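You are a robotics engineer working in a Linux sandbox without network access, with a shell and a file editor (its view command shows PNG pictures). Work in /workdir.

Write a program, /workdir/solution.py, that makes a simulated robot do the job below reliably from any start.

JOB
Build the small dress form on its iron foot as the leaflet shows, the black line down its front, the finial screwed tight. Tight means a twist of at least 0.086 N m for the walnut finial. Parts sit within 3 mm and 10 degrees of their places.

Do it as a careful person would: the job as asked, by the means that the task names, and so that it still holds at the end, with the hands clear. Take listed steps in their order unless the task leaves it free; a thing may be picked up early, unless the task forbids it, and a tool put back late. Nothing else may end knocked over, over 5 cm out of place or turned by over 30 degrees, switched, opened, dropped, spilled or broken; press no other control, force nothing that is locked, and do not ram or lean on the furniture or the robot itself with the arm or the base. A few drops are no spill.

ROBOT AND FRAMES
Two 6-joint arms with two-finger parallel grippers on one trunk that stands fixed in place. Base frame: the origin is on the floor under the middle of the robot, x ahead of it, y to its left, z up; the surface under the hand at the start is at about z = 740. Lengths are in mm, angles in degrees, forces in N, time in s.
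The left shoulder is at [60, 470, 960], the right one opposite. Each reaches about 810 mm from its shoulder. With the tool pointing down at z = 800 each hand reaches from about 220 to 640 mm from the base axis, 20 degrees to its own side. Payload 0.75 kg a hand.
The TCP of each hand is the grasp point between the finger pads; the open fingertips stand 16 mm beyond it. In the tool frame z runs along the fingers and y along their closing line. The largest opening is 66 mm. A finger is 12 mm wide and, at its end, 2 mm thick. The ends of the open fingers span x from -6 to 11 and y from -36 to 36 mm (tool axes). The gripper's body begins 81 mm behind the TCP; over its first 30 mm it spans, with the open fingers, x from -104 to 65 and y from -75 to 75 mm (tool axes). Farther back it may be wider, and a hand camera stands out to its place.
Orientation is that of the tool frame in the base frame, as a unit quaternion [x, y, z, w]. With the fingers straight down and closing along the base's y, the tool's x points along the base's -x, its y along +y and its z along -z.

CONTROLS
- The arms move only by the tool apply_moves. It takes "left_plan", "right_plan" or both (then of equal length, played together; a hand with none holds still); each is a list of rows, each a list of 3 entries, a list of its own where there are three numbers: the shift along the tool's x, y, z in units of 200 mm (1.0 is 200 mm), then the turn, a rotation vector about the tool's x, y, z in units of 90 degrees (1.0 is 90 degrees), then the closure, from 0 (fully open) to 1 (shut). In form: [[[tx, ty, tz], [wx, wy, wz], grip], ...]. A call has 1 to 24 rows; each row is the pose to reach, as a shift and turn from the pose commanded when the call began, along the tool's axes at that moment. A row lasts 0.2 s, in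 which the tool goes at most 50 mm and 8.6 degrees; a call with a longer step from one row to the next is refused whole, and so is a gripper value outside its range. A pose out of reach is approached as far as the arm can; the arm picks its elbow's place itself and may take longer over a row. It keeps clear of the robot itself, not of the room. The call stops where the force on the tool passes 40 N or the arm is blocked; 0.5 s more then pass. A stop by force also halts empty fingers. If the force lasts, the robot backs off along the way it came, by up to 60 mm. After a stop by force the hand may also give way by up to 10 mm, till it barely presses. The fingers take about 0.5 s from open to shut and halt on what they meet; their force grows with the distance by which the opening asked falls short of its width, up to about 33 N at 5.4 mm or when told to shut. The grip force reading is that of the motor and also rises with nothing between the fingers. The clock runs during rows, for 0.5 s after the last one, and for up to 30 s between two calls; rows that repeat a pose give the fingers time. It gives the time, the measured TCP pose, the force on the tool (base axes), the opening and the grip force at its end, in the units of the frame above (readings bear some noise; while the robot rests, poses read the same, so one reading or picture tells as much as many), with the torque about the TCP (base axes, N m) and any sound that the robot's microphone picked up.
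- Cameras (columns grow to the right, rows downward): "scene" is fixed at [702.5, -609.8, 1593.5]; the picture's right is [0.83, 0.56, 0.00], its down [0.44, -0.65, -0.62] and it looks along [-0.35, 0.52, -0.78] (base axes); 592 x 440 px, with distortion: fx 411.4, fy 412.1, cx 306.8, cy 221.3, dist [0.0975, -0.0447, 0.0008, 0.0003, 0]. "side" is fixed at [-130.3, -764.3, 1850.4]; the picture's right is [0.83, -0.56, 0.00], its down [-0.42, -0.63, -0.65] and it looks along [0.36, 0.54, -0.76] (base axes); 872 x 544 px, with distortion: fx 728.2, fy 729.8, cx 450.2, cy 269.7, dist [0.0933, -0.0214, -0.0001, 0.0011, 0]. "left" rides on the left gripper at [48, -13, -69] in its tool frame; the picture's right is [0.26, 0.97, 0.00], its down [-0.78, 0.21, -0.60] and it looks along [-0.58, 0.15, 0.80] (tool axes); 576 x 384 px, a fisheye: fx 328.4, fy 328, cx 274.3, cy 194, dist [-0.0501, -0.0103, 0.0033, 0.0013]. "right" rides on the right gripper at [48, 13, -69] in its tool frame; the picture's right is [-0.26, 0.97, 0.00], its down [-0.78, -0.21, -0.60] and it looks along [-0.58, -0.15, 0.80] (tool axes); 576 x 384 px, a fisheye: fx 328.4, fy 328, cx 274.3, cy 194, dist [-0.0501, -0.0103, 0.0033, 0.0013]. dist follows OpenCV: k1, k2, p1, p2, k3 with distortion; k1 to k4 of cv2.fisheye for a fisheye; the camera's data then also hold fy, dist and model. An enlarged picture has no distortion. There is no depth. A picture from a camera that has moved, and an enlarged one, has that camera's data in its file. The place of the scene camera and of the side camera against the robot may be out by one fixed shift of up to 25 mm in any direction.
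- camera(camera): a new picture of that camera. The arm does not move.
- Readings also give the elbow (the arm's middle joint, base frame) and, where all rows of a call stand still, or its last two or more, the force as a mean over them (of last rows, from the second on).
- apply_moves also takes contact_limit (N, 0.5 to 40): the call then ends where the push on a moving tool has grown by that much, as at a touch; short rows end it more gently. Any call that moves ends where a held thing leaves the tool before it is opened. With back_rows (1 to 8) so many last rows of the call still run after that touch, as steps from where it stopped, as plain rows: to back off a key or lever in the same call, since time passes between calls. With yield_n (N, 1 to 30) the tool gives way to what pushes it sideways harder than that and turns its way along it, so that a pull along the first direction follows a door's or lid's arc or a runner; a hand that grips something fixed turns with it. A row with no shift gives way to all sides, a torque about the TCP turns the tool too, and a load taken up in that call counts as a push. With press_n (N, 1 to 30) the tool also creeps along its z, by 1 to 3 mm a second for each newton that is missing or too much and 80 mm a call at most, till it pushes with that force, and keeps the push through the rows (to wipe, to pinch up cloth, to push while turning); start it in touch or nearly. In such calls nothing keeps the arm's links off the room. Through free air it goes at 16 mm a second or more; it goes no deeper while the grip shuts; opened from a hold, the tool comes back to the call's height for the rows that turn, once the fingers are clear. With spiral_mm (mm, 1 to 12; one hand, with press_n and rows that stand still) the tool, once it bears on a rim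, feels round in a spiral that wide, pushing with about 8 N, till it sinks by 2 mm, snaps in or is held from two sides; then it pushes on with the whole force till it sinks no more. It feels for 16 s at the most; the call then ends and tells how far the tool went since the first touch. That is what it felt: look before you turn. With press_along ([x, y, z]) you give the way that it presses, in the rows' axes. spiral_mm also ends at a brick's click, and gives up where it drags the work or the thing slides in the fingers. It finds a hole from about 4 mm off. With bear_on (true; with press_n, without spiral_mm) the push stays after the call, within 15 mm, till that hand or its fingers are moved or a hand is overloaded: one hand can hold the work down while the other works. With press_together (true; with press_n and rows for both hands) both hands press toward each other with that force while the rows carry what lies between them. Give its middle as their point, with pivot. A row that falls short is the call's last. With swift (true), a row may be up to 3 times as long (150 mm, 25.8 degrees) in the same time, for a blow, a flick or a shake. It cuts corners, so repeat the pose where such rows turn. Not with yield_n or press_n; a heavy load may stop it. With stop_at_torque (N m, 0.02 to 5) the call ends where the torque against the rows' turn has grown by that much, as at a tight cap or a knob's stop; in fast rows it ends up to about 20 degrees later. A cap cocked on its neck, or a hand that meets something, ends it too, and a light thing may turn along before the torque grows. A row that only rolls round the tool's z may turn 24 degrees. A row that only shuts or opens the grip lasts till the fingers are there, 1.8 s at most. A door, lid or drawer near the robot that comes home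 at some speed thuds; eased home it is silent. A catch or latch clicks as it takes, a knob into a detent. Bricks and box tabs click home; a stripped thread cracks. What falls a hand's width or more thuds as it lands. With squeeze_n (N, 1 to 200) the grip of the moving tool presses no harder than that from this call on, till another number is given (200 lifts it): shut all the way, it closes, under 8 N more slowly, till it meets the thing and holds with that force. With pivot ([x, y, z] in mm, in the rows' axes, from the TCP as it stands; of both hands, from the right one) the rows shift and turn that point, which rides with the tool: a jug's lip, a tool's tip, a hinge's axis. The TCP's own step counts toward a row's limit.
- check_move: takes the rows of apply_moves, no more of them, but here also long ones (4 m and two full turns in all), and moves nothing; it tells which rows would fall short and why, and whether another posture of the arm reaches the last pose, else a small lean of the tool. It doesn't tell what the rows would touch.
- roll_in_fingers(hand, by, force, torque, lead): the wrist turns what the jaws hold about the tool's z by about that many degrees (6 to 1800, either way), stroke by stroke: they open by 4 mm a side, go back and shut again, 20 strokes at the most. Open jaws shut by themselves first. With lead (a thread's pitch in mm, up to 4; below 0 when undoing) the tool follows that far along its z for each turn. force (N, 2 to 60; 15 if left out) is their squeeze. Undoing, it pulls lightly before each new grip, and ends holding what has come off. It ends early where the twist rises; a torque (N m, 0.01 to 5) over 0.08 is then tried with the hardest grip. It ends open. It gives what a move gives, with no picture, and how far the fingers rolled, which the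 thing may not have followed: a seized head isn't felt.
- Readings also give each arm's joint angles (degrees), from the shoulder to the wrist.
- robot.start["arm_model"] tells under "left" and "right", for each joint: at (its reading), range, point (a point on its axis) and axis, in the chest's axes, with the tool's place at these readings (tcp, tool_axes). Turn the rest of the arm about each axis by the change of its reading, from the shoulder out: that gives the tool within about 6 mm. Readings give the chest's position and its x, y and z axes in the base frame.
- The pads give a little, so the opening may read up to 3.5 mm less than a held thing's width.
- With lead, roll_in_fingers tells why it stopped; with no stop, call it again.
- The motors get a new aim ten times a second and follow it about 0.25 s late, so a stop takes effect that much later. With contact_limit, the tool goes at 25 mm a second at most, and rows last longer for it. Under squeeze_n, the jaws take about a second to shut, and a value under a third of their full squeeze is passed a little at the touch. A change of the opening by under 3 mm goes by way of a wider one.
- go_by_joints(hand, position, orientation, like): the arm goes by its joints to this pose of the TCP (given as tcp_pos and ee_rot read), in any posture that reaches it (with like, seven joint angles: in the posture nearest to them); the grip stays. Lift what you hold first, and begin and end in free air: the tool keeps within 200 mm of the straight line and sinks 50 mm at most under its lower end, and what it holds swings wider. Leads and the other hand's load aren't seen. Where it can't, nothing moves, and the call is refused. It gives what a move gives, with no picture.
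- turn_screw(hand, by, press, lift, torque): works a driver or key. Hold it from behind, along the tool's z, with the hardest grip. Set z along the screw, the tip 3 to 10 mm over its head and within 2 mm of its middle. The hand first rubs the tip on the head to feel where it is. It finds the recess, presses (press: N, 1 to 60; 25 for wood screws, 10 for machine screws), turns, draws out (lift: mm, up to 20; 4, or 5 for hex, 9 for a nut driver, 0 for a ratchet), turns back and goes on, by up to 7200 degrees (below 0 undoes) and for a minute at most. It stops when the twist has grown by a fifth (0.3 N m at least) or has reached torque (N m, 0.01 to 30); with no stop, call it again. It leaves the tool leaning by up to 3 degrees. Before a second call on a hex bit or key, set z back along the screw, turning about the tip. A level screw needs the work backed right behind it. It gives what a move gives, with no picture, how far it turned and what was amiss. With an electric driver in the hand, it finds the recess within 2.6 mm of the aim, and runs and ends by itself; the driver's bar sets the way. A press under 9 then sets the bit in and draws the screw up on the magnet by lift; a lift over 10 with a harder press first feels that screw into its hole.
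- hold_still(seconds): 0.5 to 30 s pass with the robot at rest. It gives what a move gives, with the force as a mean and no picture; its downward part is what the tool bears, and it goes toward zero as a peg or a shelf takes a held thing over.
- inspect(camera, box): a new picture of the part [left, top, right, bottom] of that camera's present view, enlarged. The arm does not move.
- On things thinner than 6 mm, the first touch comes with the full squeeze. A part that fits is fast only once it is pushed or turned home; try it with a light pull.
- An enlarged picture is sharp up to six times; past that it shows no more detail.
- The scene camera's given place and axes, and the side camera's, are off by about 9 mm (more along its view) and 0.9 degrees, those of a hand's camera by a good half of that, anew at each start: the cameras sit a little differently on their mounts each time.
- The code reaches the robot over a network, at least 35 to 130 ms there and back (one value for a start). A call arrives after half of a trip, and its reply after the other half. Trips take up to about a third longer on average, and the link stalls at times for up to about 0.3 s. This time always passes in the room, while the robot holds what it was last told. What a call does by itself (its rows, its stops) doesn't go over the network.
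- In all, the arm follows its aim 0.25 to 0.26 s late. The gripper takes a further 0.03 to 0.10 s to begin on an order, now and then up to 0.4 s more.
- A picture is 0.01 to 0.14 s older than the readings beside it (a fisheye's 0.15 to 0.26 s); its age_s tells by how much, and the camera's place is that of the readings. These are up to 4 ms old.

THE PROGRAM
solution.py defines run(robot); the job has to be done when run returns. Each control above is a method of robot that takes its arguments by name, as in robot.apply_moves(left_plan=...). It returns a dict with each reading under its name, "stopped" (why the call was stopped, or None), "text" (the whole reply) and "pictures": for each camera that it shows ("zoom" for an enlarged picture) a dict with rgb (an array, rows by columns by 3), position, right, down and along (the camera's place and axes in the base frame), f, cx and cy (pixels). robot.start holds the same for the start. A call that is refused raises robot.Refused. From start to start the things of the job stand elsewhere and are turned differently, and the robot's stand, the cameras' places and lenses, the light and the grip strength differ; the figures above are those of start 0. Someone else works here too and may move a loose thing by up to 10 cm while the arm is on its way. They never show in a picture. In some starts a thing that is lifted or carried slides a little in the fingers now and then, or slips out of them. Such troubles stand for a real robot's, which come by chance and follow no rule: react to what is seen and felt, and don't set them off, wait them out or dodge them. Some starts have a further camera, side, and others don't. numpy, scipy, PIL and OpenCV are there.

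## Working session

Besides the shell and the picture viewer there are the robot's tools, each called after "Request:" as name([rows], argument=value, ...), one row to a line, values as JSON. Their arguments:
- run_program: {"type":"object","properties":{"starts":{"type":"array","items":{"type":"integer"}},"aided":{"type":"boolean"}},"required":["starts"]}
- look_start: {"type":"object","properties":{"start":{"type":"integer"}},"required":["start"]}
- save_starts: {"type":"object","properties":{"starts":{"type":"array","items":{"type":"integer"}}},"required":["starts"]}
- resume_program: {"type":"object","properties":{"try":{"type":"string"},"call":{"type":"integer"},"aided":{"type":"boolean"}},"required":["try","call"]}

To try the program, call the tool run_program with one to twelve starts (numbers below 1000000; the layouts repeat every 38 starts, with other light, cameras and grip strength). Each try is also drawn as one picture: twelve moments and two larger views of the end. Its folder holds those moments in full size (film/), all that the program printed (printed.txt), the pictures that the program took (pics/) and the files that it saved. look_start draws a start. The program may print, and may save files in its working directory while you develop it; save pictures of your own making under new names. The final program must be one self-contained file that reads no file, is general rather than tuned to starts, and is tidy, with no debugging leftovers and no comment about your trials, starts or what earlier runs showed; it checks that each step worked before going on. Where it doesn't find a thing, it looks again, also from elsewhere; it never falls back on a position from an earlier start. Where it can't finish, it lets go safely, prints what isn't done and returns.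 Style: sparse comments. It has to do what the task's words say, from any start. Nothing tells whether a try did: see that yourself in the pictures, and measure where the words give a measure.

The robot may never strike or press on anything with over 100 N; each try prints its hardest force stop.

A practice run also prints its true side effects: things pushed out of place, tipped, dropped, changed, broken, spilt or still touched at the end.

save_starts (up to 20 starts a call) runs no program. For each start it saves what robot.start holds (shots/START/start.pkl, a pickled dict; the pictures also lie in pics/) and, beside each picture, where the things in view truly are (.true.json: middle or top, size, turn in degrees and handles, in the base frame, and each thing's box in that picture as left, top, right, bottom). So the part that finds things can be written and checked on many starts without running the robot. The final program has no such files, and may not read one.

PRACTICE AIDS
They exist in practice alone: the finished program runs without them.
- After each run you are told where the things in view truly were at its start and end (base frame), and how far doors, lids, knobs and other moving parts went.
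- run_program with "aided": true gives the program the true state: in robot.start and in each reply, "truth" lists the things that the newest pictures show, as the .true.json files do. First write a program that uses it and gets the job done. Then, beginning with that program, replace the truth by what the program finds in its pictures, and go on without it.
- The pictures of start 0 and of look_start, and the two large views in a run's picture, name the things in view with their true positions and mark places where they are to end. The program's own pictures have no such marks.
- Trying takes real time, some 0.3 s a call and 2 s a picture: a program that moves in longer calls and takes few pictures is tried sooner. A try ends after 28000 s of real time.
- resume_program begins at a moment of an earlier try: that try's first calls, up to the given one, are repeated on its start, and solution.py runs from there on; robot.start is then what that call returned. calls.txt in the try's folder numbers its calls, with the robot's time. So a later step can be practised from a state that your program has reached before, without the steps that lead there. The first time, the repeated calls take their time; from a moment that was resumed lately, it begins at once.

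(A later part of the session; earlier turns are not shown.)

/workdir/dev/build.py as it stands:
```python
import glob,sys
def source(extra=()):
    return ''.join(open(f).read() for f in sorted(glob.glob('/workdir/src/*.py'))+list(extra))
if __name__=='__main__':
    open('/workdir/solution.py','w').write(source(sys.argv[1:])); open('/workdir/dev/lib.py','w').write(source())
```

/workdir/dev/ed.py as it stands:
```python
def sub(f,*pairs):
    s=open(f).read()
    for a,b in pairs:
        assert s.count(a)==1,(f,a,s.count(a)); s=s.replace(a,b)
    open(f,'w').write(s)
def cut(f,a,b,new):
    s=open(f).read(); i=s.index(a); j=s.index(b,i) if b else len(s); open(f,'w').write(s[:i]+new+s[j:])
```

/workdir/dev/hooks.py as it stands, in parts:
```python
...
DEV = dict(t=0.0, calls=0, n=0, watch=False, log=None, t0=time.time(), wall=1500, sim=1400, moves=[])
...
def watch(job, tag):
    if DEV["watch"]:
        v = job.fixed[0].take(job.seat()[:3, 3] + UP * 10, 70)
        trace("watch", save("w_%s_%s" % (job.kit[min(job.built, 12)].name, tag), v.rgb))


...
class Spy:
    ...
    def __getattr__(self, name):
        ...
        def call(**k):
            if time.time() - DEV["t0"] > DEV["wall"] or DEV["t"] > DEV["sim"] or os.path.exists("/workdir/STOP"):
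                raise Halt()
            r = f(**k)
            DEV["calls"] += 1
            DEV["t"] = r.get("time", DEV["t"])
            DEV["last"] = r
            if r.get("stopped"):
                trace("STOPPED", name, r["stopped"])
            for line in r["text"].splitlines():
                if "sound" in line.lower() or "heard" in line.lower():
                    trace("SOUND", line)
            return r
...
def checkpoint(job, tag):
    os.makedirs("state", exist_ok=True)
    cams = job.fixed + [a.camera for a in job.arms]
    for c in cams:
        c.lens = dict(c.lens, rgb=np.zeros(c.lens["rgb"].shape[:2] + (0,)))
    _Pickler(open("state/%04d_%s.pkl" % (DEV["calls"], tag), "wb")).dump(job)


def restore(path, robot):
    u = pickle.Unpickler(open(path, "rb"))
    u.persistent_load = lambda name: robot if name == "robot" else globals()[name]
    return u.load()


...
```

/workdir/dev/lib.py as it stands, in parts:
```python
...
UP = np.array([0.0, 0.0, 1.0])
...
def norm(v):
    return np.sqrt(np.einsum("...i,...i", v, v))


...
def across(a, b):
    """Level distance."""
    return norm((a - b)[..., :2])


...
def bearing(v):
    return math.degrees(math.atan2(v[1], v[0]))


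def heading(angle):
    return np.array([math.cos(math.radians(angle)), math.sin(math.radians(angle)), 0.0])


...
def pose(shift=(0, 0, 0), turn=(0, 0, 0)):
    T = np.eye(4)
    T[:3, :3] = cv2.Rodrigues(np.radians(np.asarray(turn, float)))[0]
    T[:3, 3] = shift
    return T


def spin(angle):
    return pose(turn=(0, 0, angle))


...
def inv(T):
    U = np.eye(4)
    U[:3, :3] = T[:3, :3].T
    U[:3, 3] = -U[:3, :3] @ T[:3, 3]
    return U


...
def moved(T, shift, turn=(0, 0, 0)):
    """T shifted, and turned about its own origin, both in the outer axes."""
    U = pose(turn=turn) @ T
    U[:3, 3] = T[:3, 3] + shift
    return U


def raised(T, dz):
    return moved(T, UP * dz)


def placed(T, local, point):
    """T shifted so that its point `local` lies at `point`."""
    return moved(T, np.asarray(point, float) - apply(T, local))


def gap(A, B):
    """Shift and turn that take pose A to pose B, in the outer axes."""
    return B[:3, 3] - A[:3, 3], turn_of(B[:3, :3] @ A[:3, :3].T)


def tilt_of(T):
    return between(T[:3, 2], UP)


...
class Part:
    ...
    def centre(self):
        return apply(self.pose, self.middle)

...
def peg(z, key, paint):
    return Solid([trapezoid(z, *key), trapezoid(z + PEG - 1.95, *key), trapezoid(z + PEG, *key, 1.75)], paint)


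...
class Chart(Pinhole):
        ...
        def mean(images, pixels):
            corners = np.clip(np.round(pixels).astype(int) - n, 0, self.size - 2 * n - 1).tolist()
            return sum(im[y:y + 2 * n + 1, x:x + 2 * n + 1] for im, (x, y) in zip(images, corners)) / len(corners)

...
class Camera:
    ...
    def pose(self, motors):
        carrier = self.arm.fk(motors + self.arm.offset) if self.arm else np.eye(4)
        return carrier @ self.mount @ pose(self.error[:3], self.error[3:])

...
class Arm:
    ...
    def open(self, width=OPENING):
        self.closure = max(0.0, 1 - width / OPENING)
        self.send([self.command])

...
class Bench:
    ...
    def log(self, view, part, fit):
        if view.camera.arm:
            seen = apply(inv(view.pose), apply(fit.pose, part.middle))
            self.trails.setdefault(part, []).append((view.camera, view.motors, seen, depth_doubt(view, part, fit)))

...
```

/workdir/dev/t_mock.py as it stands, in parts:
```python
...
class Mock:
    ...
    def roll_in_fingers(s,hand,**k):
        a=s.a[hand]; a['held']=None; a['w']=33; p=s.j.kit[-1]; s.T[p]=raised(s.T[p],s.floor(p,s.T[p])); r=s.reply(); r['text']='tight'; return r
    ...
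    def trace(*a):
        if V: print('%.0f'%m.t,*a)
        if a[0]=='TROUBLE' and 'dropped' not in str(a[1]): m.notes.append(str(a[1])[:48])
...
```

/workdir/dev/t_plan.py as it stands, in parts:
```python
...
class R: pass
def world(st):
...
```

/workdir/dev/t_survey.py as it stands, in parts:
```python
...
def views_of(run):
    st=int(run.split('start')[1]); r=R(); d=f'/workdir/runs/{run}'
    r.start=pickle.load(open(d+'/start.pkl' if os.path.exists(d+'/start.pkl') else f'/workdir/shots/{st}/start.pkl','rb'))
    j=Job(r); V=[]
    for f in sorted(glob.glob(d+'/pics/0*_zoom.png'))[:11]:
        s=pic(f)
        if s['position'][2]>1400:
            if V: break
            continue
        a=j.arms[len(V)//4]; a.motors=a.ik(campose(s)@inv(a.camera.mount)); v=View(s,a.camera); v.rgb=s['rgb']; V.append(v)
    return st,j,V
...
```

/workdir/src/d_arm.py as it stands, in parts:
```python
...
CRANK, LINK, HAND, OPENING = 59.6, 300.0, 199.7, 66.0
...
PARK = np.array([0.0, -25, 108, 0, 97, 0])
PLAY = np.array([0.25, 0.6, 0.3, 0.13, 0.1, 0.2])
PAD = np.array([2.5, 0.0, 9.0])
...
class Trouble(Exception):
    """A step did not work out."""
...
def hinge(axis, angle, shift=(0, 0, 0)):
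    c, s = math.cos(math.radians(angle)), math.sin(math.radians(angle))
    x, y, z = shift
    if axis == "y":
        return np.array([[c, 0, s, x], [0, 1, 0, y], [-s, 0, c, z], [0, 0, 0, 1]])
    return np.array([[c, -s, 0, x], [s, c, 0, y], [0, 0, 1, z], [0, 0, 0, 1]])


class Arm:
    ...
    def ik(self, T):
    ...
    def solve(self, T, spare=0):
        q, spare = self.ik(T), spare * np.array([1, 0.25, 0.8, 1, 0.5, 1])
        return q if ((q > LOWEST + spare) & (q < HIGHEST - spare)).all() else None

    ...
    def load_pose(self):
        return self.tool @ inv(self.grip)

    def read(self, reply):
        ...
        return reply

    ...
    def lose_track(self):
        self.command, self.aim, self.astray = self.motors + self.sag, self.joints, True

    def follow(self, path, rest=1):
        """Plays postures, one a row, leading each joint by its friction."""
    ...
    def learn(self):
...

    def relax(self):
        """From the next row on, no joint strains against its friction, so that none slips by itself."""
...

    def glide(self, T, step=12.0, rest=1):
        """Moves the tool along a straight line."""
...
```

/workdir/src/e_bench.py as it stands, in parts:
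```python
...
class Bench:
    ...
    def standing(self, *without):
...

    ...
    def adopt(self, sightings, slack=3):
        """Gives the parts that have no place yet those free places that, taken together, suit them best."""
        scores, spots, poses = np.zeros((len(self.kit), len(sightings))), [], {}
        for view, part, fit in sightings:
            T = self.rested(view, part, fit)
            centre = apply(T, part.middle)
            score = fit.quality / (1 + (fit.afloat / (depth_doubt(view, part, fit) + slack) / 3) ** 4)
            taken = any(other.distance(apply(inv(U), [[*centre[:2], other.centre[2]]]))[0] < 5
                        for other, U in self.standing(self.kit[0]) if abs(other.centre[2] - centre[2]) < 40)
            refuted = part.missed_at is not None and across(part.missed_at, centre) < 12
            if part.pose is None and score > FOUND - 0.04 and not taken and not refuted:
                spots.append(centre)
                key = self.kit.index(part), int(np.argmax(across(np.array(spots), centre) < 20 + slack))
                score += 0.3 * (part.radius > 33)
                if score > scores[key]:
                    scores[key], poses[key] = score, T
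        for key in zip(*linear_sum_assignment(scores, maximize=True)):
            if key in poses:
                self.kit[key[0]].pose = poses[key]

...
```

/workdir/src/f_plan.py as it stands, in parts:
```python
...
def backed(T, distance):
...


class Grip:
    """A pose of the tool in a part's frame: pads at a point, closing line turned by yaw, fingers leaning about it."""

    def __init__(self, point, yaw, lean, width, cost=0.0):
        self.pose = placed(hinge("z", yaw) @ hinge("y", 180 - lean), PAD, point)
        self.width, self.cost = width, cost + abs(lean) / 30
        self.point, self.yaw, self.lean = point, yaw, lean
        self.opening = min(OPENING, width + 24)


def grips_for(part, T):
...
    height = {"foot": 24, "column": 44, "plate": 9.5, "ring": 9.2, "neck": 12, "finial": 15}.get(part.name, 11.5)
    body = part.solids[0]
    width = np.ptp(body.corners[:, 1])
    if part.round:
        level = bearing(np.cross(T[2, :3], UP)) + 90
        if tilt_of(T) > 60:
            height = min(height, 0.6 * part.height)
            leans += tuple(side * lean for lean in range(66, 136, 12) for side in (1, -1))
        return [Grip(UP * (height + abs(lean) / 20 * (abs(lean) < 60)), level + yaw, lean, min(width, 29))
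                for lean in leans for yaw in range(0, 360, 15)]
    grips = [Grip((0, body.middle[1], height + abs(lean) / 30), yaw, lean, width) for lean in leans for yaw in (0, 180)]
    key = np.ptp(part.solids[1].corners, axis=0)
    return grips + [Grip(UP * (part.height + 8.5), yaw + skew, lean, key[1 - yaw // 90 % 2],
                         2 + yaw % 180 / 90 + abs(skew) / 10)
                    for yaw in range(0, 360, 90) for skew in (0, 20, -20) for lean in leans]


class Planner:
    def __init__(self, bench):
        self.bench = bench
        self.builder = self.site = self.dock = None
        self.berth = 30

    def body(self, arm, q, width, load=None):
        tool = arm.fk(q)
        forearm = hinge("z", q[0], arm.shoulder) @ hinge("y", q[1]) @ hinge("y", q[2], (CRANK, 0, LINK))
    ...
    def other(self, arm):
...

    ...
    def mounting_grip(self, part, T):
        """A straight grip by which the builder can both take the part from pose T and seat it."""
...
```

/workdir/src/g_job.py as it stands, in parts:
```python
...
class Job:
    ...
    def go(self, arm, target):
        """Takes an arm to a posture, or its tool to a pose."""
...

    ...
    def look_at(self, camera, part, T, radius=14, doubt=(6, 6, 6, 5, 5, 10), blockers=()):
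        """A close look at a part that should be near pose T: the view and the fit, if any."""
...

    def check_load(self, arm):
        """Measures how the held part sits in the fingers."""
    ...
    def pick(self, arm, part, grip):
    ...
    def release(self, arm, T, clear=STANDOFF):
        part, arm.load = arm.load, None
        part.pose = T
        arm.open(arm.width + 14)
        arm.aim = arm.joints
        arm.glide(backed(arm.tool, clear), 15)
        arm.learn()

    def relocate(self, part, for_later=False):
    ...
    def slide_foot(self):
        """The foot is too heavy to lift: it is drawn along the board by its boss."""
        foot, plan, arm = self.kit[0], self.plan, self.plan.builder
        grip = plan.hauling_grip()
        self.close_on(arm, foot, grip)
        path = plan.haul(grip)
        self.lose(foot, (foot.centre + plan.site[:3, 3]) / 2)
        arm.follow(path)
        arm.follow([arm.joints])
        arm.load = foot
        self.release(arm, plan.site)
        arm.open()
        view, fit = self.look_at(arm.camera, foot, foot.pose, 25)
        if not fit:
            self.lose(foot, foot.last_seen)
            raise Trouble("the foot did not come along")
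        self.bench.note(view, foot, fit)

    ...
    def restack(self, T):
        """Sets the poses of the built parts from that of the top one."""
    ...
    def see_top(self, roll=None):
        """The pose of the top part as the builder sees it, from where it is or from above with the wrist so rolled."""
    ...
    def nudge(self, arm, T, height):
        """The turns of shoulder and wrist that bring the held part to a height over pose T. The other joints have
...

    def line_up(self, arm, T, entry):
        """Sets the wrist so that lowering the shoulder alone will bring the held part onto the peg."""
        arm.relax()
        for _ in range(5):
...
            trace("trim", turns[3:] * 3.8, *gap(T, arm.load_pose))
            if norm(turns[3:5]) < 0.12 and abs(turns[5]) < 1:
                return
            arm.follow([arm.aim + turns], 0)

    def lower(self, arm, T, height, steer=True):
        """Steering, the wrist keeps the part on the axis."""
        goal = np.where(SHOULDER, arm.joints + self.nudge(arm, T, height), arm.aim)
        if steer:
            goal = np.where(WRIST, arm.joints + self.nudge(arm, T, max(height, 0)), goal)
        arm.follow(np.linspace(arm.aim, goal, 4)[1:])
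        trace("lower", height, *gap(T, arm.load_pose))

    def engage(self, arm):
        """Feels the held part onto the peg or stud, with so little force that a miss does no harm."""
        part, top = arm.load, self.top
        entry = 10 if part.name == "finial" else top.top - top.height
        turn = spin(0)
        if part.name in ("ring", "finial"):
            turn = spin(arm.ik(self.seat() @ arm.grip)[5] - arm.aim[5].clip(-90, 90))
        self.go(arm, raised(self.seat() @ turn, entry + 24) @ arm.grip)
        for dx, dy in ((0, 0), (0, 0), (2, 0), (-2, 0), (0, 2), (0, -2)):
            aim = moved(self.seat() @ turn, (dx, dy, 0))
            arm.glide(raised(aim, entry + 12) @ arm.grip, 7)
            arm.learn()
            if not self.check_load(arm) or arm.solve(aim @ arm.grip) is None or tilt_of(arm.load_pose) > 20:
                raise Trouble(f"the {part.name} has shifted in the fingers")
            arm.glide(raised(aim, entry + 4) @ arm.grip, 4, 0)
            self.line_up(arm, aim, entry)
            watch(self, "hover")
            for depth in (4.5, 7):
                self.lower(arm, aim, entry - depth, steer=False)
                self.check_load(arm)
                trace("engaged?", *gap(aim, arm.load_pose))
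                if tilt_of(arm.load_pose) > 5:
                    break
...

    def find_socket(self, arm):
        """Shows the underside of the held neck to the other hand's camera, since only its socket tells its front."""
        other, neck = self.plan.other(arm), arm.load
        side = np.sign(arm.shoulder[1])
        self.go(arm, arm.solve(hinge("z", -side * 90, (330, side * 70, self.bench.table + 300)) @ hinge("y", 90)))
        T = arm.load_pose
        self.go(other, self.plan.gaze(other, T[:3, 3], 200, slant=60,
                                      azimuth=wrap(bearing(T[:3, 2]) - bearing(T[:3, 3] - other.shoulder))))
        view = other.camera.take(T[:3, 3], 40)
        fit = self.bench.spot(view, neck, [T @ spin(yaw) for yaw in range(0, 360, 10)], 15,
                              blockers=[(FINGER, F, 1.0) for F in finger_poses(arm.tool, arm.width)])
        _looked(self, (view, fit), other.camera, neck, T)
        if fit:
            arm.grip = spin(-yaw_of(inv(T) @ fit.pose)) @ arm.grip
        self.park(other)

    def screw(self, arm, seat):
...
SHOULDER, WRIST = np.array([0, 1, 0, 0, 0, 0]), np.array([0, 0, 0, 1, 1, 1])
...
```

```bash
cd /workdir; grep -h STOPPED runs/008_start7/log.txt | head -1; grep -h SOUND runs/008_*/log.txt | cut -c12-150 | sed 's/^[0-9 ]*//' | sort | uniq -c | sort -rn | head -5; awk '$1>588' runs/008_start7/log.txt | grep -v watch | cut -c1-120 | sed 's/  */ /g'
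```

```text
 489.1 c341 STOPPED apply_moves stopped in row 2 (left hand): the held thing left the tool; the commanded pose is now the measured one
      2 SOUND heard: thud
      1 SOUND heard: thud, thud, thud
 590.1 c391 hunted [('shoulder', (array([294. , -71.7, 749.4]), 0))]
 595.1 c393 look 76 left bust q0.90 s0.87 [-0.5 -0.3 -0.4] [-0. 0.3 0.1]
 595.1 c393 == TAKE shoulder left grip(z12 y0 l0 o66) [294. -71.7 749.4]
 599.9 c395 look 77 left shoulder q0.81 s1.00 [ 1.2 -1.3 0.4] [-0.2 0.6 0.1]
 605.4 c399 closed w 43.1 [ 1.1 -1.4 4. ] [-0.5 -0.2 0.2]
 616.5 c404 look 78 left shoulder q0.84 s0.92 [-3. -1.4 2.5] [ 5.9 -1.1 -0.2]
 618.1 c405 trim [-0.2 -0.1 1. ] [-0.2 0.3 11.4] [ 0.5 -0. 0.3]
 619.7 c407 lower 4.5 [0.3 0.8 5.5] [1. 0.5 0.5]
 619.7 c408 look 80 left shoulder q0.83 s0.92 [-0.1 -0. 0. ] [-0. 0.1 0.1]
 619.7 c408 engaged? [0.2 0.8 5.5] [0.9 0.7 0.6]
 621.4 c409 lower -1 [ 0.9 -0.2 1.2] [0.9 1. 0.4]
 622.8 c410 lower -8 [ 0.7 -0.5 0.3] [0.8 1.2 0.3]
 627.5 c416 look 82 left shoulder q0.85 s0.88 [ 0.5 -0.4 0.4] [0.1 0.6 0.2]
 627.5 c416 SEATED shoulder [ 0.5 -0.4 0.4] [0.1 0.6 0.2]
 627.5 c416 == TAKE neck right grip(z12 y12 l0 o51) [ 470.5 -193.2 749.4]
 634.0 c419 look 83 right neck q0.89 s1.00 [3.8 3.1 2.6] [-0.4 0.3 -0.4]
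 639.4 c423 closed w 25.2 [-0.7 -0.1 -1. ] [ 0. 0.2 -0.3]
 640.4 c424 put [327. -35.4 748.9]
 642.7 c426 look 84 right neck q0.78 s0.81 [-1. 0.8 3. ] [-0.4 0.1 -0.2]
 649.5 c430 == TAKE neck left grip(z12 y285 l0 o51) [327. -35.4 748.9]
 658.4 c433 look 85 left neck q0.87 s1.00 [ 0. -3.5 0.6] [-0.1 0.3 -0.4]
 662.4 c436 closed w 24.4 [ 0.2 -0.5 -0.4] [ 0.1 -0.1 -0.1]
 675.1 c441 look 86 right neck q0.70 s0.58 [-4.4 4.6 -0.3] [ -0.2 148.3 2. ]
 689.8 c446 look 87 left neck q0.89 s0.78 [ 0.8 -0.8 -0.3] [-0.4 -0.9 0.2]
 691.0 c447 trim [0.9 0.9 0.4] [-0.3 -0.8 14.6] [-0.3 0.1 0.1]
 691.9 c448 trim [ 0.4 -2.1 0.3] [-2.6 1.2 14.2] [0.2 0.6 0.1]
 692.7 c449 trim [-0.2 -0.1 -0.7] [-0.6 0.6 14.6] [ 0. 0.1 -0.2]
 694.3 c451 lower 4.5 [ 1.8 -1.2 7.5] [ 0.2 0.5 -0.2]
 694.3 c452 look 89 left neck q0.87 s0.79 [-0. -0. 0.] [-0. 0. 0.3]
 694.3 c452 engaged? [ 1.8 -1.2 7.5] [0.2 0.5 0.1]
 695.9 c453 lower 2.0 [ 1.6 -0.8 7. ] [0.3 0.6 0.1]
 695.9 c454 look 90 left neck q0.87 s0.79 [0. 0. 0.] [0. 0. 0.2]
 695.9 c454 engaged? [ 1.6 -0.8 7. ] [0.4 0.6 0.3]
 698.5 c458 look 92 left neck q0.90 s0.79 [ 0. 0. -0.] [ 0. -0. -0.2]
 699.9 c459 trim [ 0.2 1.2 -1.2] [ 0.3 -0.5 14.4] [-0.2 -0.1 -0.3]
 700.8 c460 trim [ 0.3 -0.5 -0.2] [-1.1 0.3 14.1] [-0. 0.2 -0.1]
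 701.6 c461 trim [-0.5 -0.3 0.7] [-0.5 0.9 14.1] [0.1 0. 0.2]
 702.4 c462 trim [ 1.1 1.5 -0.6] [ 0.2 -1.4 14.4] [-0.4 -0.1 -0.2]
 703.3 c463 trim [ 0.2 -1.5 -0.3] [-2. 1. 14.5] [ 0.2 0.5 -0.1]
 705.7 c466 lower 4.5 [ 2.2 -0.3 5.1] [0.6 0.7 0.4]
 705.7 c467 look 94 left neck q0.92 s0.79 [-0. 0. -0.] [-0. 0. 0.]
 705.7 c467 engaged? [ 2.1 -0.3 5.1] [0.6 0.7 0.4]
 707.3 c468 lower -1 [-0.1 -1. 1.5] [0.7 1.8 0. ]
 708.8 c469 lower -8 [ 0.1 -1. -0.4] [0.9 2.1 0.2]
 713.3 c475 look 96 left neck q0.85 s0.78 [ 0. 0. -0.4] [0.1 0.3 0.3]
 713.3 c475 SEATED neck [ 0. 0. -0.4] [0.1 0.3 0.3]
 713.3 c475 == TAKE ring left grip(z11 y301 l44 o53) [ 322.8 -195.4 749.4]
 722.2 c478 look 97 left ring q0.85 s1.00 [ 2.3 -0.8 -0.8] [0.2 0.3 0. ]
 727.6 c482 closed w 27.7 [ 1.3 -0.3 -0.6] [-0.1 -0.2 0. ]
 728.6 c483 put [327. -35.4 748.9]
 730.7 c485 look 98 left ring q0.94 s0.80 [ 0.7 -0.7 -0.8] [0.2 0.4 0.8]
 736.5 c489 == TAKE ring left grip(z9 y279 l0 o53) [327. -35.4 748.9]
 739.6 c491 look 99 left ring q0.79 s1.00 [-0.3 -1.1 0.5] [-0.1 0.3 0.1]
 744.2 c494 closed w 28.0 [ 0. -0.4 -0.1] [-0. -0.1 -0. ]
 750.4 c498 look 100 left ring q0.92 s0.77 [ 0.3 -0.3 0.2] [-0. 0.6 -0.1]
 751.8 c499 trim [-1.5 1.2 -0.2] [ 1.1 1.1 24.5] [-0. -0. 0.3]
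 752.6 c500 trim [0.4 0.1 0.1] [-0.8 0. 24.1] [-0.3 0.4 0.2]
 754.2 c502 lower 15.5 [-0.4 -0.4 18.5] [0.1 1. 0.2]
 754.2 c503 look 102 left ring q0.92 s0.77 [-0. -0. 0.] [ 0. 0. -0.1]
 754.2 c503 engaged? [-0.4 -0.4 18.5] [0.1 1. 0.1]
 755.8 c504 lower 13.0 [-1.2 0. 13.1] [0.7 2.1 0.1]
 755.8 c505 look 103 left ring q0.91 s0.77 [ 0. -0. -0.] [-0. 0. -0.1]
 755.8 c505 engaged? [-1.2 0. 13. ] [ 0.6 2.1 -0. ]
 757.4 c506 lower 8 [0.2 0. 9.4] [1.2 2.4 0.1]
 758.9 c507 lower -1 [0.2 0.8 1. ] [1.9 3.6 0.4]
 760.4 c508 lower -8 [ 0.3 -1. 0.2] [1.7 3.8 0.5]
 765.0 c514 look 105 left ring q0.92 s1.00 [-0.1 0.7 0.2] [0.2 0.4 0. ]
 765.0 c514 SEATED ring [-0.1 0.7 0.2] [0.2 0.4 0. ]
 765.0 c514 == TAKE finial left grip(z16 y284 l-12 o49) [345.3 141.8 749.4]
 769.7 c516 look 106 left finial q0.84 s1.00 [ 1.4 -0.2 -1.1] [ 0.3 -0.2 1.7]
 774.5 c519 closed w 24.4 [ 0.2 1.5 -1.1] [-0. -0.3 0.1]
 775.5 c520 put [335.5 87. 748.9]
 777.0 c522 look 107 left finial q0.85 s0.66 [-0.4 0. -0.6] [-1.5 1. 0.7]
 782.3 c526 == TAKE finial left grip(z15 y311 l0 o49) [335.5 87. 748.9]
 784.4 c528 look 108 left finial q0.86 s1.00 [ 0.9 1.1 -0.4] [ 0.4 -1.7 1.8]
 789.0 c531 closed w 24.4 [ 0.9 0.2 -0.8] [0. 0.2 0.6]
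 794.8 c535 look 109 left finial q0.80 s0.66 [ 1.3 -0.8 -0.8] [ 0.6 0.8 -0.5]
 796.0 c536 trim [0.3 1.1 0.9] [ 0. -0.4 14.3] [0.1 0.5 0.2]
 796.8 c537 trim [ 0.4 -0.5 0. ] [-1.4 0.4 14.3] [ 0.2 0.6 -0. ]
 797.7 c538 trim [ 0.3 -1.5 -0.4] [-2.2 1. 14.2] [ 0.4 0.9 -0.1]
 798.5 c539 trim [-0.3 0.7 -0.6] [-0.1 0.4 15.5] [ 0.1 0.3 -0.1]
 799.4 c540 trim [ 0. 0.8 -0. ] [-0.2 0.1 15.5] [ 0.1 0.3 -0. ]
 800.2 c542 HALT
 800.2 c542 END cpu 39 wall 1501
```

```bash
cd /workdir; grep -h -B3 "fingers missed" runs/008_*/log.txt | grep -v -E "^--|TROUBLE" | cut -c1-110| sed 's/  */ /g'; for d in 0 2 7 8 9; do echo $d $(grep -A2 "TAKE shoulder" runs/008_start$d/log.txt | grep -E "closed" | awk '{print $5}' | tr '\n' ' '); done; ls runs/008_*/v | grep -c missed
```

```text
 362.8 c288 == TAKE waist right grip(z12 y0 l0 o53) [359.4 1.5 750.3]
 371.4 c291 look 66 right waist q0.78 s1.00 [2.7 4.3 1.1] [ 0. 0.1 -0.2]
 376.1 c295 closed w 0.0 [ 0.5 -1.4 0. ] [-0.5 0.2 -0.5]
 434.6 c352 == TAKE rib right grip(z32 y270 l0 o56) [ 290.8 -277. 751.8]
 439.0 c354 look 85 right rib q0.95 s1.00 [ 0.9 0.4 -0.8] [ 0.2 0. -0.1]
 443.4 c357 closed w 0.0 [ 0. -0.3 -0.3] [-0.3 -0.1 0.1]
 454.8 c365 == TAKE rib right grip(z32 y270 l0 o56) [ 299.4 -287.9 751.8]
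 458.4 c367 look 87 right rib q0.94 s1.00 [ 2.2 -0.8 -0.6] [ 0.1 0.1 -0.2]
 462.6 c370 closed w 0.0 [-0.6 0.5 -0.4] [-0.1 0. 0.3]
 274.2 c194 == TAKE belly right grip(z32 y90 l12 o56) [ 625.6 -204.6 750.8]
 281.2 c197 look 38 right belly q0.93 s1.00 [-0.6 -0.2 -0.4] [0.1 0.1 0.2]
 285.6 c200 closed w 0.0 [ 1.3 0.7 -0.6] [ 0.6 -0.2 -0.1]
 297.9 c206 == TAKE belly right grip(z32 y90 l30 o56) [ 640.7 -210.7 747.9]
 304.8 c209 look 40 right belly q0.94 s1.00 [ 0.2 -0.4 -1.1] [ 0.1 -0.4 0.2]
 310.3 c213 closed w 0.0 [ 0.4 0.1 -0.5] [ 0.5 0.1 -0.1]
 322.7 c219 == TAKE belly right grip(z32 y90 l30 o56) [ 686.5 -202. 741.8]
 329.8 c222 look 42 right belly q0.93 s1.00 [-1. -0.8 -1. ] [0.1 0.1 0. ]
 335.2 c226 closed w 0.0 [ 0.6 1.3 -1.5] [ 0.2 -0.4 0.5]
0 44.4 43.6
2 41.7 40.3 40.6 41.2 40.6
7 44.5 44.5 43.7 45.9 43.1
8 44.0 44.8 43.3 44.4 44.8 44.8
9 46.9 45.9 48.6 45.9 46.6 46.9 49.0
13
```

```bash
cd /workdir; grep -A1 "missed the waist" runs/008_start0/log.txt | tail -1; grep -h -A5 -E "grip\(z(32|22) y(0|180|20|-20|160|200) " runs/008_*/log.txt | grep -E "TAKE|closed|STOP" | cut -c1-90 | head; cat > /tmp/j.py <<'E'
import pickle,glob,numpy as np
np.set_printoptions(precision=2,suppress=True,linewidth=200)
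M=pickle.load(open('/workdir/runs/008_start7/moves.pkl','rb'))
for a,b in zip(M,M[1:]):
    if 456<=b['c']<=466 or 534<=b['c']<=540: print(b['c'],b['who'][-2][:5],'dcmd',b['command']-a['command'],'dq',b['motors']-a['motors'],'lag',b['command']-b['motors'])
print('lag after clear moves: mean/std for + and - direction')
for f in sorted(glob.glob('/workdir/runs/008_start[02789]/moves.pkl')):
    M=pickle.load(open(f,'rb')); side=[m['side'] for m in M if 'engage' in m['who']][0]; M=[m for m in M if m['side']==side]; o=[]
    for j in range(6):
        L={1:[],-1:[]}
        for a,b in zip(M,M[1:]):
            d=(b['motors']-a['motors'])[j]
            if abs(d)>.4 and b['who'][-2]=='glide' and ('engage' in b['who'] or 'release' in b['who'] and 'mount' in b['who']): L[np.sign(d)].append((b['command']-b['motors'])[j])
        o.append('%5.2f/%.2f %5.2f/%.2f'%(np.mean(L[1] or 0),np.std(L[1] or 0),np.mean(L[-1] or 0),np.std(L[-1] or 0)))
    print(' | '.join(o))
E
python3 /tmp/j.py
```

```text
 388.2 c301 hunted [('waist', (array([398.5,  83.5, 750.6]), 0))]
 470.0 c375 == TAKE rib right grip(z32 y180 l12 o38) [ 317.7 -316.4  751.8]
 478.8 c380 closed w 12.9 [ 1.7  0.7 -0.6] [ 0.1 -0.2 -0.3]
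 487.9 c387 == TAKE rib right grip(z12 y0 l0 o66) [ 280.8 -292.8  751.9]
456 glide dcmd [-0.13 -1.72 -3.52  0.02  3.4   0.11] dq [-0.01  0.1  -2.8   0.04  3.29 -0.03] lag [-0.08 -1.62 -1.1  -0.06 -0.01  0.24]
457 glide dcmd [-0.08 -0.98  2.19 -0.03 -1.86  0.3 ] dq [ 0.   -0.94  1.14 -0.02 -1.73  0.44] lag [-0.15 -1.66 -0.05 -0.07 -0.14  0.1 ]
459 glide dcmd [-0.02 -0.07  1.76 -0.08 -1.52 -0.63] dq [ 0.01 -0.09  1.62 -0.13 -1.43  0.05] lag [-0.19 -1.63  0.09 -0.01 -0.23 -0.58]
460 line_ dcmd [ 0.19  0.58 -0.54 -0.02  0.6   0.02] dq [ 0.01 -0.07  0.17 -0.05  0.25 -0.24] lag [-0.01 -0.99 -0.62  0.01  0.12 -0.33]
461 line_ dcmd [ 0.    0.    0.    0.13 -0.25 -0.06] dq [-0.02 -0.02  0.03  0.24 -0.08 -0.27] lag [ 0.01 -0.96 -0.65 -0.1  -0.05 -0.11]
462 line_ dcmd [ 0.    0.    0.   -0.28 -0.16  0.57] dq [ 0.    0.05 -0.13 -0.41 -0.34  0.34] lag [ 0.01 -1.01 -0.53  0.03  0.13  0.12]
463 line_ dcmd [ 0.    0.    0.    0.44  0.6  -0.45] dq [-0.01  0.03 -0.06  0.23  0.88 -0.07] lag [ 0.01 -1.04 -0.46  0.24 -0.15 -0.26]
464 line_ dcmd [ 0.    0.    0.    0.06 -0.61 -0.17] dq [-0.01  0.09 -0.12  0.18 -0.4  -0.17] lag [ 0.02 -1.13 -0.34  0.12 -0.35 -0.26]
466 lower dcmd [0.   1.95 0.   0.   0.   0.  ] dq [ 0.06  1.1   0.12  0.   -0.41 -0.21] lag [-0.04 -0.29 -0.47  0.12  0.06 -0.05]
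534 glide dcmd [-0.11 -0.48  2.96 -0.5  -2.4  -0.53] dq [ 0.05 -0.4   2.8  -0.55 -2.31 -0.38] lag [ 0.16 -1.35 -0.71 -0.22  0.37 -0.03]
536 glide dcmd [-0.05 -1.57  3.73 -0.06 -3.13 -0.36] dq [ 0.02 -1.1   2.95 -0.2  -2.37 -0.49] lag [ 0.09 -1.81  0.07 -0.09 -0.39  0.1 ]
537 line_ dcmd [-0.05  1.06 -1.05  0.14  1.2   0.43] dq [-0.02 -0.16  0.25  0.03  0.16  0.21] lag [ 0.06 -0.6  -1.24  0.03  0.65  0.32]
538 line_ dcmd [ 0.    0.    0.    0.12 -0.28  0.01] dq [ 0.    0.09 -0.12 -0.    0.39  0.13] lag [ 0.05 -0.69 -1.12  0.15 -0.02  0.2 ]
539 line_ dcmd [ 0.    0.    0.    0.09 -0.46 -0.35] dq [ 0.03 -0.1  -0.09  0.11 -0.5   0.06] lag [ 0.03 -0.58 -1.02  0.13  0.01 -0.21]
540 line_ dcmd [ 0.    0.    0.   -0.16  0.39 -0.33] dq [-0.04  0.03 -0.04  0.    0.02 -0.18] lag [ 0.07 -0.61 -0.98 -0.04  0.38 -0.35]
lag after clear moves: mean/std for + and - direction
 0.27/0.03  0.00/0.00 | -0.46/0.17 -1.93/0.09 | -0.02/0.25 -0.67/0.21 | -0.06/0.00 -0.01/0.07 | -0.03/0.21 -0.11/0.26 |  0.31/0.06 -0.11/0.12
 0.36/0.10 -0.24/0.00 | -0.42/0.13 -1.88/0.14 | -0.01/0.22 -0.94/0.18 |  0.05/0.17 -0.07/0.14 |  0.00/0.17 -0.10/0.23 |  0.25/0.20 -0.06/0.20
 0.49/0.00  0.00/0.00 | -0.33/0.15 -1.73/0.08 | -0.11/0.24 -1.16/0.19 | -0.04/0.08 -0.13/0.17 |  0.13/0.15 -0.10/0.24 |  0.19/0.22 -0.08/0.28
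 0.00/0.00 -0.18/0.00 | -0.44/0.08 -1.78/0.18 | -0.13/0.15 -0.99/0.26 |  0.04/0.01 -0.15/0.10 |  0.07/0.19 -0.09/0.17 |  0.24/0.07 -0.29/0.10
 0.00/0.00 -0.32/0.00 | -0.39/0.15 -1.85/0.12 | -0.00/0.29 -0.78/0.28 |  0.11/0.14 -0.28/0.14 |  0.04/0.24 -0.14/0.25 |  0.00/0.00 -0.34/0.02
```

```bash
cd /workdir; python3 - <<'E'
import glob,re
for f in sorted(glob.glob('runs/008_start[024789]/log.txt')):
    L=[re.sub(' +',' ',l.strip()).replace('[ ','[') for l in open(f)]; cur=[]
    for l in L:
        w=l.split(' ')
        if len(w)<3: continue
        if w[2]=='engaged?': cur.append(l.split('? ')[1].split(']')[0]+']')
        if w[2]=='SEATED':
            if len(cur)>2: print(f[9:15],w[3],' '.join(cur),'=>',l.split(w[3])[1].split(']')[0]+']')
            cur=[]
E
grep -h SEATED runs/008_start[27]/log.txt | cut -c12- | sed 's/  */ /g; s/SEATED//' | paste - - 
```

```text
start0 column [1.3 -0.5 9.1] [0.8 -0.2 8.3] [-0.9 -0.8 8.5] [-0.7 -0.6 8.2] [0.7 -1.2 9.7] [0.8 -1.2 9.7] [0. 0. 9.1] [0.7 0.1 8.2] [-0.5 -1.3 6.1] =>  [-0.6 -0.6 1.4]
start2 column [2.1 0.4 9.4] [1.7 0.5 8.5] [-1.1 0.4 8. ] [-0.8 0.2 7.7] [0.2 1.5 8.8] [-0.1 1.1 8.4] [-0.4 -0.9 8.7] [-0.1 -0.6 8.4] [0.1 0.5 9.3] [0.1 0.7 9.2] [0.8 1.6 8. ] [0. 2. 5.3] =>  [-0.3 1.5 1. ]
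start2 hem [1.5 0.8 9.6] [1.7 0.7 8.3] [0.2 1.1 7.6] [-0.8 0.6 4.4] =>  [0.7 0.4 -0.1]
start7 neck [1.8 -1.2 7.5] [1.6 -0.8 7. ] [2.1 -0.3 5.1] =>  [0. 0. -0.4]
start8 column [1.2 0.3 8.3] [1. 0.3 8. ] [0.4 0.2 8.2] [-0.3 -0.3 5.2] =>  [0. 1. 1.4]
start8 hem [-0.9 -1. 7.6] [-1. -0.9 7.3] [-0.4 -0.2 7.4] [-1.8 -1.5 3. ] =>  [0.5 -0.1 0.3]
  column [-0.3 1.5 1. ] [-0.3 0.4 -0. ]	  plate [-0.6 0.2 -0.6] [-0.3 0.1 -0.1]
  hem [ 0.7 0.4 -0.1] [-0.2 0.1 0.3]	  hip [-0.1 -0.6 -0.2] [0.1 0. 0.1]
  belly [1. 0.3 0.2] [0.2 0.2 0.9]	  waist [ 0. 0.5 -0.2] [ 0.2 0.2 -0.1]
  rib [-0.2 0.6 0.4] [ 0.3 0.1 -0.1]	  bust [-0.3 -0.8 -0.2] [ 0.2 0.1 -0.3]
 column [-1.1 0.4 1.4] [ 0.4 1.2 -0.1]	  plate [-0. -0. -0.7] [-0.1 0.5 -0.4]
  hem [-1.2 -0.1 -0.1] [-0.1 0.4 0. ]	  hip [-0.1 -0.3 -0. ] [ 0.2 0.4 -0.2]
  belly [ 0.9 -0.2 -0.2] [ 0.2 -0. -0.2]	  waist [-0.2 -0.2 0. ] [ 0.2 0.1 -0.1]
  rib [ 0.6 -0.9 0.6] [ 0.1 0.2 -0.1]	  bust [-0.6 -0. -0.3] [-0. 0.4 -0.1]
  shoulder [ 0.5 -0.4 0.4] [0.1 0.6 0.2]	  neck [ 0. 0. -0.4] [0.1 0.3 0.3]
  ring [-0.1 0.7 0.2] [0.2 0.4 0. ]	
```

```bash
cd /workdir; cat > /tmp/j2.py <<'E'
import sys; sys.path.insert(0,'/workdir/dev')
from t_plan import *
import glob
j=world(0); A={a.side:a for a in j.arms}
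for f in sorted(glob.glob('/workdir/runs/008_start[024789]/moves.pkl')):
    M=pickle.load(open(f,'rb')); X=[];Y=[]
    for a,b in zip(M,M[1:]):
        if b['who'][-2]=='line_up' and a['who'][-2]=='line_up':
            k=A[b['side']].fk; R=spin(-b['motors'][0])[:2,:2]
            X.append(R@(k(b['command'])-k(a['command']))[:2,3]); Y.append(R@(k(b['motors'])-k(a['motors']))[:2,3])
    X,Y=np.array(X),np.array(Y); o=[]
    for i in (0,1):
        D=np.c_[X[:,i],np.sign(X[:,i])]; c=np.linalg.lstsq(D,Y[:,i],rcond=None)[0]; o.append('gain %.2f dead %.2f res %.2f (cmd rms %.2f)'%(*c,np.std(Y[:,i]-D@c),X[:,i].std()))
    print(f[18:24],len(X),' | '.join(o))
E
python3 /tmp/j2.py; ls runs/008_start7/state | tail -2; grep -E "^ *[0-9.]+ c[0-9]+   (ring|column|neck|leaflet|board)|site" runs/008_start1[03]/log.txt | cut -c10-100
```

```text
start0 30 gain 1.06 dead -0.35 res 0.87 (cmd rms 1.24) | gain 0.50 dead 0.27 res 0.76 (cmd rms 1.16)
start2 33 gain 1.16 dead -0.23 res 0.55 (cmd rms 1.12) | gain 0.45 dead 0.20 res 0.54 (cmd rms 0.90)
start4 15 gain 0.78 dead -0.19 res 0.74 (cmd rms 0.89) | gain 0.92 dead -0.11 res 0.52 (cmd rms 1.15)
start7 26 gain 0.62 dead 0.20 res 0.80 (cmd rms 1.17) | gain 0.23 dead 0.44 res 0.37 (cmd rms 0.91)
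start8 21 gain 0.52 dead 0.29 res 0.75 (cmd rms 1.22) | gain 0.54 dead 0.23 res 0.55 (cmd rms 1.01)
start9 21 gain 0.61 dead 0.22 res 0.73 (cmd rms 1.01) | gain 0.47 dead 0.32 res 0.67 (cmd rms 1.12)
0514_step.pkl
0526_step.pkl
start10/log.txt:  42.0 c23   column [627.7 433.6 753.3] 92.7 90.4
start10/log.txt:  42.0 c23   neck [329.9 -19.1 748.4] 1.0 0.0
start10/log.txt:  42.0 c23   ring [438.2 211.5 748.4] -0.5 0.0
start10/log.txt:  42.0 c23   board [463.6 289.5 748.8] 0.4 0.0
start10/log.txt:  42.0 c23   leaflet [684.5 201.5 741.1] 5.6 0.0
start10/log.txt:  42.0 c23 site left [452.  484.3 748.8] [325.2  45.3 748.8]
start13/log.txt:  39.5 c25   column [297.3 165.1 747.9] -155.7 0.0
start13/log.txt:  39.5 c25   neck [ 488.  -555.1  738.9] 0.8 0.0
start13/log.txt:  39.5 c25   ring [ 520.8 -107.1  747.7] -0.3 0.0
start13/log.txt:  39.5 c25   board [ 460.1 -106.4  747.7] 0.3 0.0
start13/log.txt:  39.5 c25   leaflet [ 708.  -132.   744.2] 4.7 0.0
start13/log.txt:  39.5 c25 site right [ 430.2 -322.   747.7] [399.7 -25.6 747.7]
```

```bash
cd /workdir; python3 - <<'E'
import sys; sys.path.insert(0,'/workdir/dev')
from ed import *
sub('src/d_arm.py',("[0.25, 0.6, 0.3, 0.13, 0.1, 0.2]","[0.28, 0.7, 0.4, 0.07, 0.05, 0.2]"),("self.motors + self.sag, self.joints, True","self.motors, self.joints, True"))
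cut('src/f_plan.py',"class Grip:","class Planner:",'''class Grip:
    """A pose of the tool in a part's frame: pads at a point, closing line turned by yaw, fingers leaning about it."""

    def __init__(self, point, yaw, lean, width, cost=0.0):
        self.pose = placed(hinge("z", yaw) @ hinge("y", 180 - lean), PAD, point)
        self.width, self.cost = width, cost + abs(lean) / 30
        self.point, self.yaw, self.lean = point, yaw, lean
        self.opening = min(OPENING, width + 24, 2.1 * width)


def grips_for(part, T):
    leans = (0, 12, -12, 22, -22, 30, -30, 37, -37, 44, -44, 53, -53)
    height = {"foot": 24, "column": 44, "plate": 9.5, "ring": 9.2, "neck": 12, "finial": 15}.get(part.name, 11.5)
    body = part.solids[0]
    width = np.ptp(body.corners[:, 1])
    if part.round:
        level, width = bearing(np.cross(T[2, :3], UP)) + 90, min(width, 29)
        if tilt_of(T) < 60:
            return [Grip(UP * (height + abs(lean) / 20), level + yaw, lean, width)
                    for lean in leans for yaw in range(0, 360, 15)]
        return [Grip(UP * max(share * part.height, 5), level + yaw, side * lean, width, abs(0.6 - share))
                for lean in (37, 44, 53, 66, 78, 90, 102, 114, 126, 134) for side in (1, -1)
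                for yaw in (0, 15, -15, 180, 165, 195) for share in (0.6, 0.2)[:1 + (part.height > 40 and lean > 60)]]
    grips = [Grip((0, body.middle[1], height + abs(lean) / 30), yaw, lean, width) for lean in leans for yaw in (0, 180)]
    if part.name == "shoulder":  # Its sides taper: only its peg gives a hold.
        grips = []
    width = np.ptp(part.solids[1].corners[:, 1])
    return grips + [Grip(UP * (part.height + 7.3 + abs(lean) / 25), yaw + skew, lean, width + abs(skew) / 4,
                         2 * bool(grips) + abs(skew) / 8) for yaw in (0, 180) for skew in (0, 20, -20) for lean in leans]


''')
cut('src/g_job.py',"    def line_up(","    def find_socket(",'''    def line_up(self, arm, T, entry):
        """Sets the wrist so that lowering the shoulder alone will bring the held part onto the peg."""
        arm.relax()
        for gain in (0.9, 0.6):
            turns = self.nudge(arm, T, entry) * WRIST
            trace("trim", turns[3:] * 3.8, *gap(T, arm.load_pose))
            if norm(turns[3:5]) < 0.17 and abs(turns[5]) < 1:
                return
            arm.follow([arm.aim + gain * turns], 0)

    def lower(self, arm, T, height, stir=0.0, steer=False):
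        """Steering, the wrist keeps the part on the axis; stirring, it works it down the peg's chamfer."""
        turns = self.nudge(arm, T, max(height, 0))
        goal = np.where(SHOULDER, arm.joints + self.nudge(arm, T, height), arm.aim)
        goal = np.where(WRIST * steer, arm.joints + turns, goal)
        circles = [goal + WRIST * (self.nudge(arm, moved(T, stir * heading(a), UP * 0.7 * stir * heading(1.5 * a)[1]),
                                              max(height, 0)) - turns) for a in range(0, 600, 60) if stir]
        arm.follow([*np.linspace(arm.aim, goal, 4)[1:], *circles, goal], 0)
        trace("lower", height, stir, *gap(T, arm.load_pose))
        return arm.load_pose[2, 3] - T[2, 3]

    def engage(self, arm):
        """Feels the held part onto the peg or stud, with so little force that a miss does no harm."""
        part, top = arm.load, self.top
        entry = 10 if part.name == "finial" else top.top - top.height
        turn = spin(0)
        if part.name in ("ring", "finial"):
            turn = spin(arm.ik(self.seat() @ arm.grip)[5] - arm.aim[5].clip(-90, 90))
        self.go(arm, raised(self.seat() @ turn, entry + 24) @ arm.grip)
        for dx, dy in ((0, 0), (0, 0), (2, 0), (-2, 0), (0, 2), (0, -2)):
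            aim = moved(self.seat() @ turn, (dx, dy, 0))
            arm.glide(raised(aim, entry + 12) @ arm.grip, 7)
            arm.learn()
            if not self.check_load(arm) or arm.solve(aim @ arm.grip) is None or tilt_of(arm.load_pose) > 20:
                raise Trouble(f"the {part.name} has shifted in the fingers")
            arm.glide(raised(aim, entry + 4) @ arm.grip, 4, 0)
            self.line_up(arm, aim, entry)
            if part.name == "finial":
                return aim
            for depth, stir in ((5, 0), (6, 3), (9, 5)):
                if self.lower(arm, aim, entry - depth, stir) < entry - 3:
                    self.check_load(arm)
                    trace("engaged?", *gap(aim, arm.load_pose))
                    if tilt_of(arm.load_pose) > 6:
                        break
                    if arm.load_pose[2, 3] - aim[2, 3] < entry - 2.8:
                        return aim
            watch(self, "missed")
            arm.glide(raised(arm.tool, 16))
            arm.learn()
        raise Trouble(f"the {part.name} does not go on")

    def mount(self, part, grip):
        arm = self.plan.builder
        self.pick(arm, part, grip)
        if part.name == "neck":
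            self.find_socket(arm)
        seat = self.engage(arm)
        if part.name == "finial":
            return self.screw(arm, seat)
        if part.name == "ring":
            arm.glide(raised(seat, 4) @ arm.grip, 3, 0)
        self.lower(arm, seat, -1, steer=True)
        if self.lower(arm, seat, -9, steer=True) > 1.8:
            self.lower(arm, seat, -16, 3, steer=True)
        arm.relax()
        arm.follow([arm.aim], 0)
        self.release(arm, seat, 42)
        self.built += 1
        T = self.see_top()
        trace("SEATED", part.name, *gap(seat, T))
        self.restack(T)

''')
sub('src/g_job.py',('''        arm.glide(backed(arm.tool, clear), 15)
        arm.learn()
''','''        arm.glide(backed(arm.tool, clear), 15, 0)
        if arm.width < OPENING - 8:
            arm.open()
        else:
            arm.follow([arm.aim], 0)
        arm.learn()
'''),('''        self.release(arm, plan.site)
        arm.open()
''','''        self.release(arm, plan.site)
'''))
sub('src/g_job.py',('''        if arm.width < OPENING - 8:
            arm.open()
        else:
            arm.follow([arm.aim], 0)
''','''        arm.open()
'''))
sub('src/e_bench.py',('''for other, U in self.standing(self.kit[0]) if abs(other.centre[2] - centre[2]) < 40)''','''for other, U in self.standing() if abs(other.centre[2] - centre[2]) < 40
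                        and (other.name != "foot" or part.last_seen is None or across(other.centre, centre) < 22))'''))
E
cat > dev/x1.py <<'E'
DEV.update(watch=True, wall=420, sim=1e9)
def main(robot):
    job = restore("/workdir/runs/008_start7/state/0526_step.pkl", robot)
    arm = job.plan.builder; part = job.kit[12]
    grip = job.plan.mounting_grip(part, part.pose)
    grip.pose = grip.pose @ pose((1.5, 0, 0))
    job.pick(arm, part, grip)
    seat = job.engage(arm)
    trace("in hand", inv(arm.grip)[:3, 3])
    checkpoint(job, "hover"); watch(job, "hover")
    job.lower(arm, seat, 5); job.lower(arm, seat, 4, 3); job.check_load(arm); watch(job, "low")
    checkpoint(job, "low")
    for by in (360, 1440, 1440, 1440):
        reply = arm.read(robot.roll_in_fingers(hand=arm.side, by=by, force=15, torque=0.12, lead=1))
        trace(reply["text"], *gap(seat, arm.load_pose), [k for k in reply])
        job.look_at(arm.camera, part, arm.load_pose); watch(job, "rolled")
        if "twist" in reply["text"] or reply["stopped"]:
            break
DEV["main"] = main
E
python3 dev/build.py dev/hooks.py dev/x1.py; python3 dev/t_mock.py 7 10; (python3 dev/t_survey.py runs/008_* 007_start1 007_start6 > /tmp/survey.txt 2>&1 &)
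```

```text
7 built 13 t 543 
10 built 13 t 474 
```

Request:
resume_program(try="008_start7", call=526)

```text
start 7: the program ran to its end; ended at 782 s after 0 calls; force stops 0; side effects: none; picture: runs/009_start7/film.png
truly, at the start (base frame, mm): black iron foot middle [501.0, 62.0, 763.0], turned -9.0 degrees; walnut column middle [453.0, 440.0, 781.0], turned 10.0 degrees; walnut hem plate middle [589.0, 180.0, 760.0], turned 0.0 degrees; linen hem section middle [335.0, -283.0, 765.0], turned 8.0 degrees; linen hip section middle [478.0, 354.0, 765.0], turned -177.0 degrees; linen belly section middle [529.0, -122.0, 765.0], turned 159.0 degrees; linen waist section middle [341.0, 334.0, 765.0], turned 151.0 degrees; linen rib section middle [462.0, -318.0, 763.0], turned -20.0 degrees; linen bust section middle [600.0, 305.0, 765.0], turned 21.0 degrees; linen shoulder section middle [355.0, -82.0, 765.0], turned 170.0 degrees; linen neck middle [474.0, -194.0, 769.0], turned 146.0 degrees; silver neck ring middle [324.0, -195.0, 754.0], turned 66.0 degrees; walnut finial middle [350.0, 143.0, 761.0], turned -94.0 degrees; dress form work board middle [461.0, 84.0, 744.0], turned -94.0 degrees
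truly, at the end (base frame, mm): black iron foot middle [439.0, 234.0, 763.0], turned -10.0 degrees; walnut column middle [439.0, 234.0, 801.0], turned -10.0 degrees; walnut hem plate middle [439.0, 235.0, 835.0], turned -10.0 degrees; linen hem section middle [439.0, 236.0, 853.0], turned -10.0 degrees; linen hip section middle [439.0, 236.0, 877.0], turned -11.0 degrees; linen belly section middle [439.0, 234.0, 901.0], turned -11.0 degrees; linen waist section middle [439.0, 232.0, 925.0], turned -11.0 degrees; linen rib section middle [438.0, 229.0, 949.0], turned -11.0 degrees; linen bust section middle [438.0, 228.0, 973.0], turned -11.0 degrees; linen shoulder section middle [439.0, 230.0, 997.0], turned -11.0 degrees; linen neck middle [440.0, 232.0, 1024.0], turned -12.0 degrees; silver neck ring middle [440.0, 232.0, 1029.0], turned 124.0 degrees; walnut finial middle [339.0, 89.0, 761.0], turned -101.0 degrees; dress form work board middle [461.0, 84.0, 744.0], turned -94.0 degrees
```

```bash
cd /workdir; cat /tmp/survey.txt; ls runs | tail -1; grep -v -E "^(right_|chest|left_elbow|left_ee)" runs/009*/log.txt | cut -c1-260 | sed 's/  */ /g'
```

```text
0 t 17.1 board [-0.62 -0.24] 0.0 table 741.0 
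Traceback (most recent call last):
  File "/workdir/dev/t_survey.py", line 33, in <module>
    st,j,V=views_of(os.path.basename(run)); b=j.bench; tr=truth(st); t0=time.time(); b.digest(V)
           ~~~~~~~~^^^^^^^^^^^^^^^^^^^^^^^
  File "/workdir/dev/t_survey.py", line 16, in views_of
    a=j.arms[len(V)//4]; a.motors=a.ik(campose(s)@inv(a.camera.mount)); v=View(s,a.camera); v.rgb=s['rgb']; V.append(v)
      ~~~~~~^^^^^^^^^^^
IndexError: list index out of range
009_start7
 0.0 c0 == TAKE finial left grip(z15 y311 l0 o49) [335.5 87. 748.9]
 0.0 c0 HALT
 0.0 c0 END cpu 1 wall 919
```

```bash
cd /workdir; python3 - <<'E'
import sys; sys.path.insert(0,'/workdir/dev')
from ed import *
sub('dev/hooks.py',('''            if time.time() - DEV["t0"] >''','''            if DEV["calls"] <= 1:
                DEV["t0"] = time.time()
            if time.time() - DEV["t0"] >'''))
sub('dev/t_survey.py',("if s['position'][2]>1400:","if any(norm(np.subtract(s['position'],c.lens['position']))<1 for c in j.fixed):"))
E
python3 dev/build.py dev/hooks.py dev/x1.py; (python3 dev/t_survey.py runs/008_* 007_start1 007_start6 > /tmp/survey.txt 2>&1 &)
```

```text
(no output)
```

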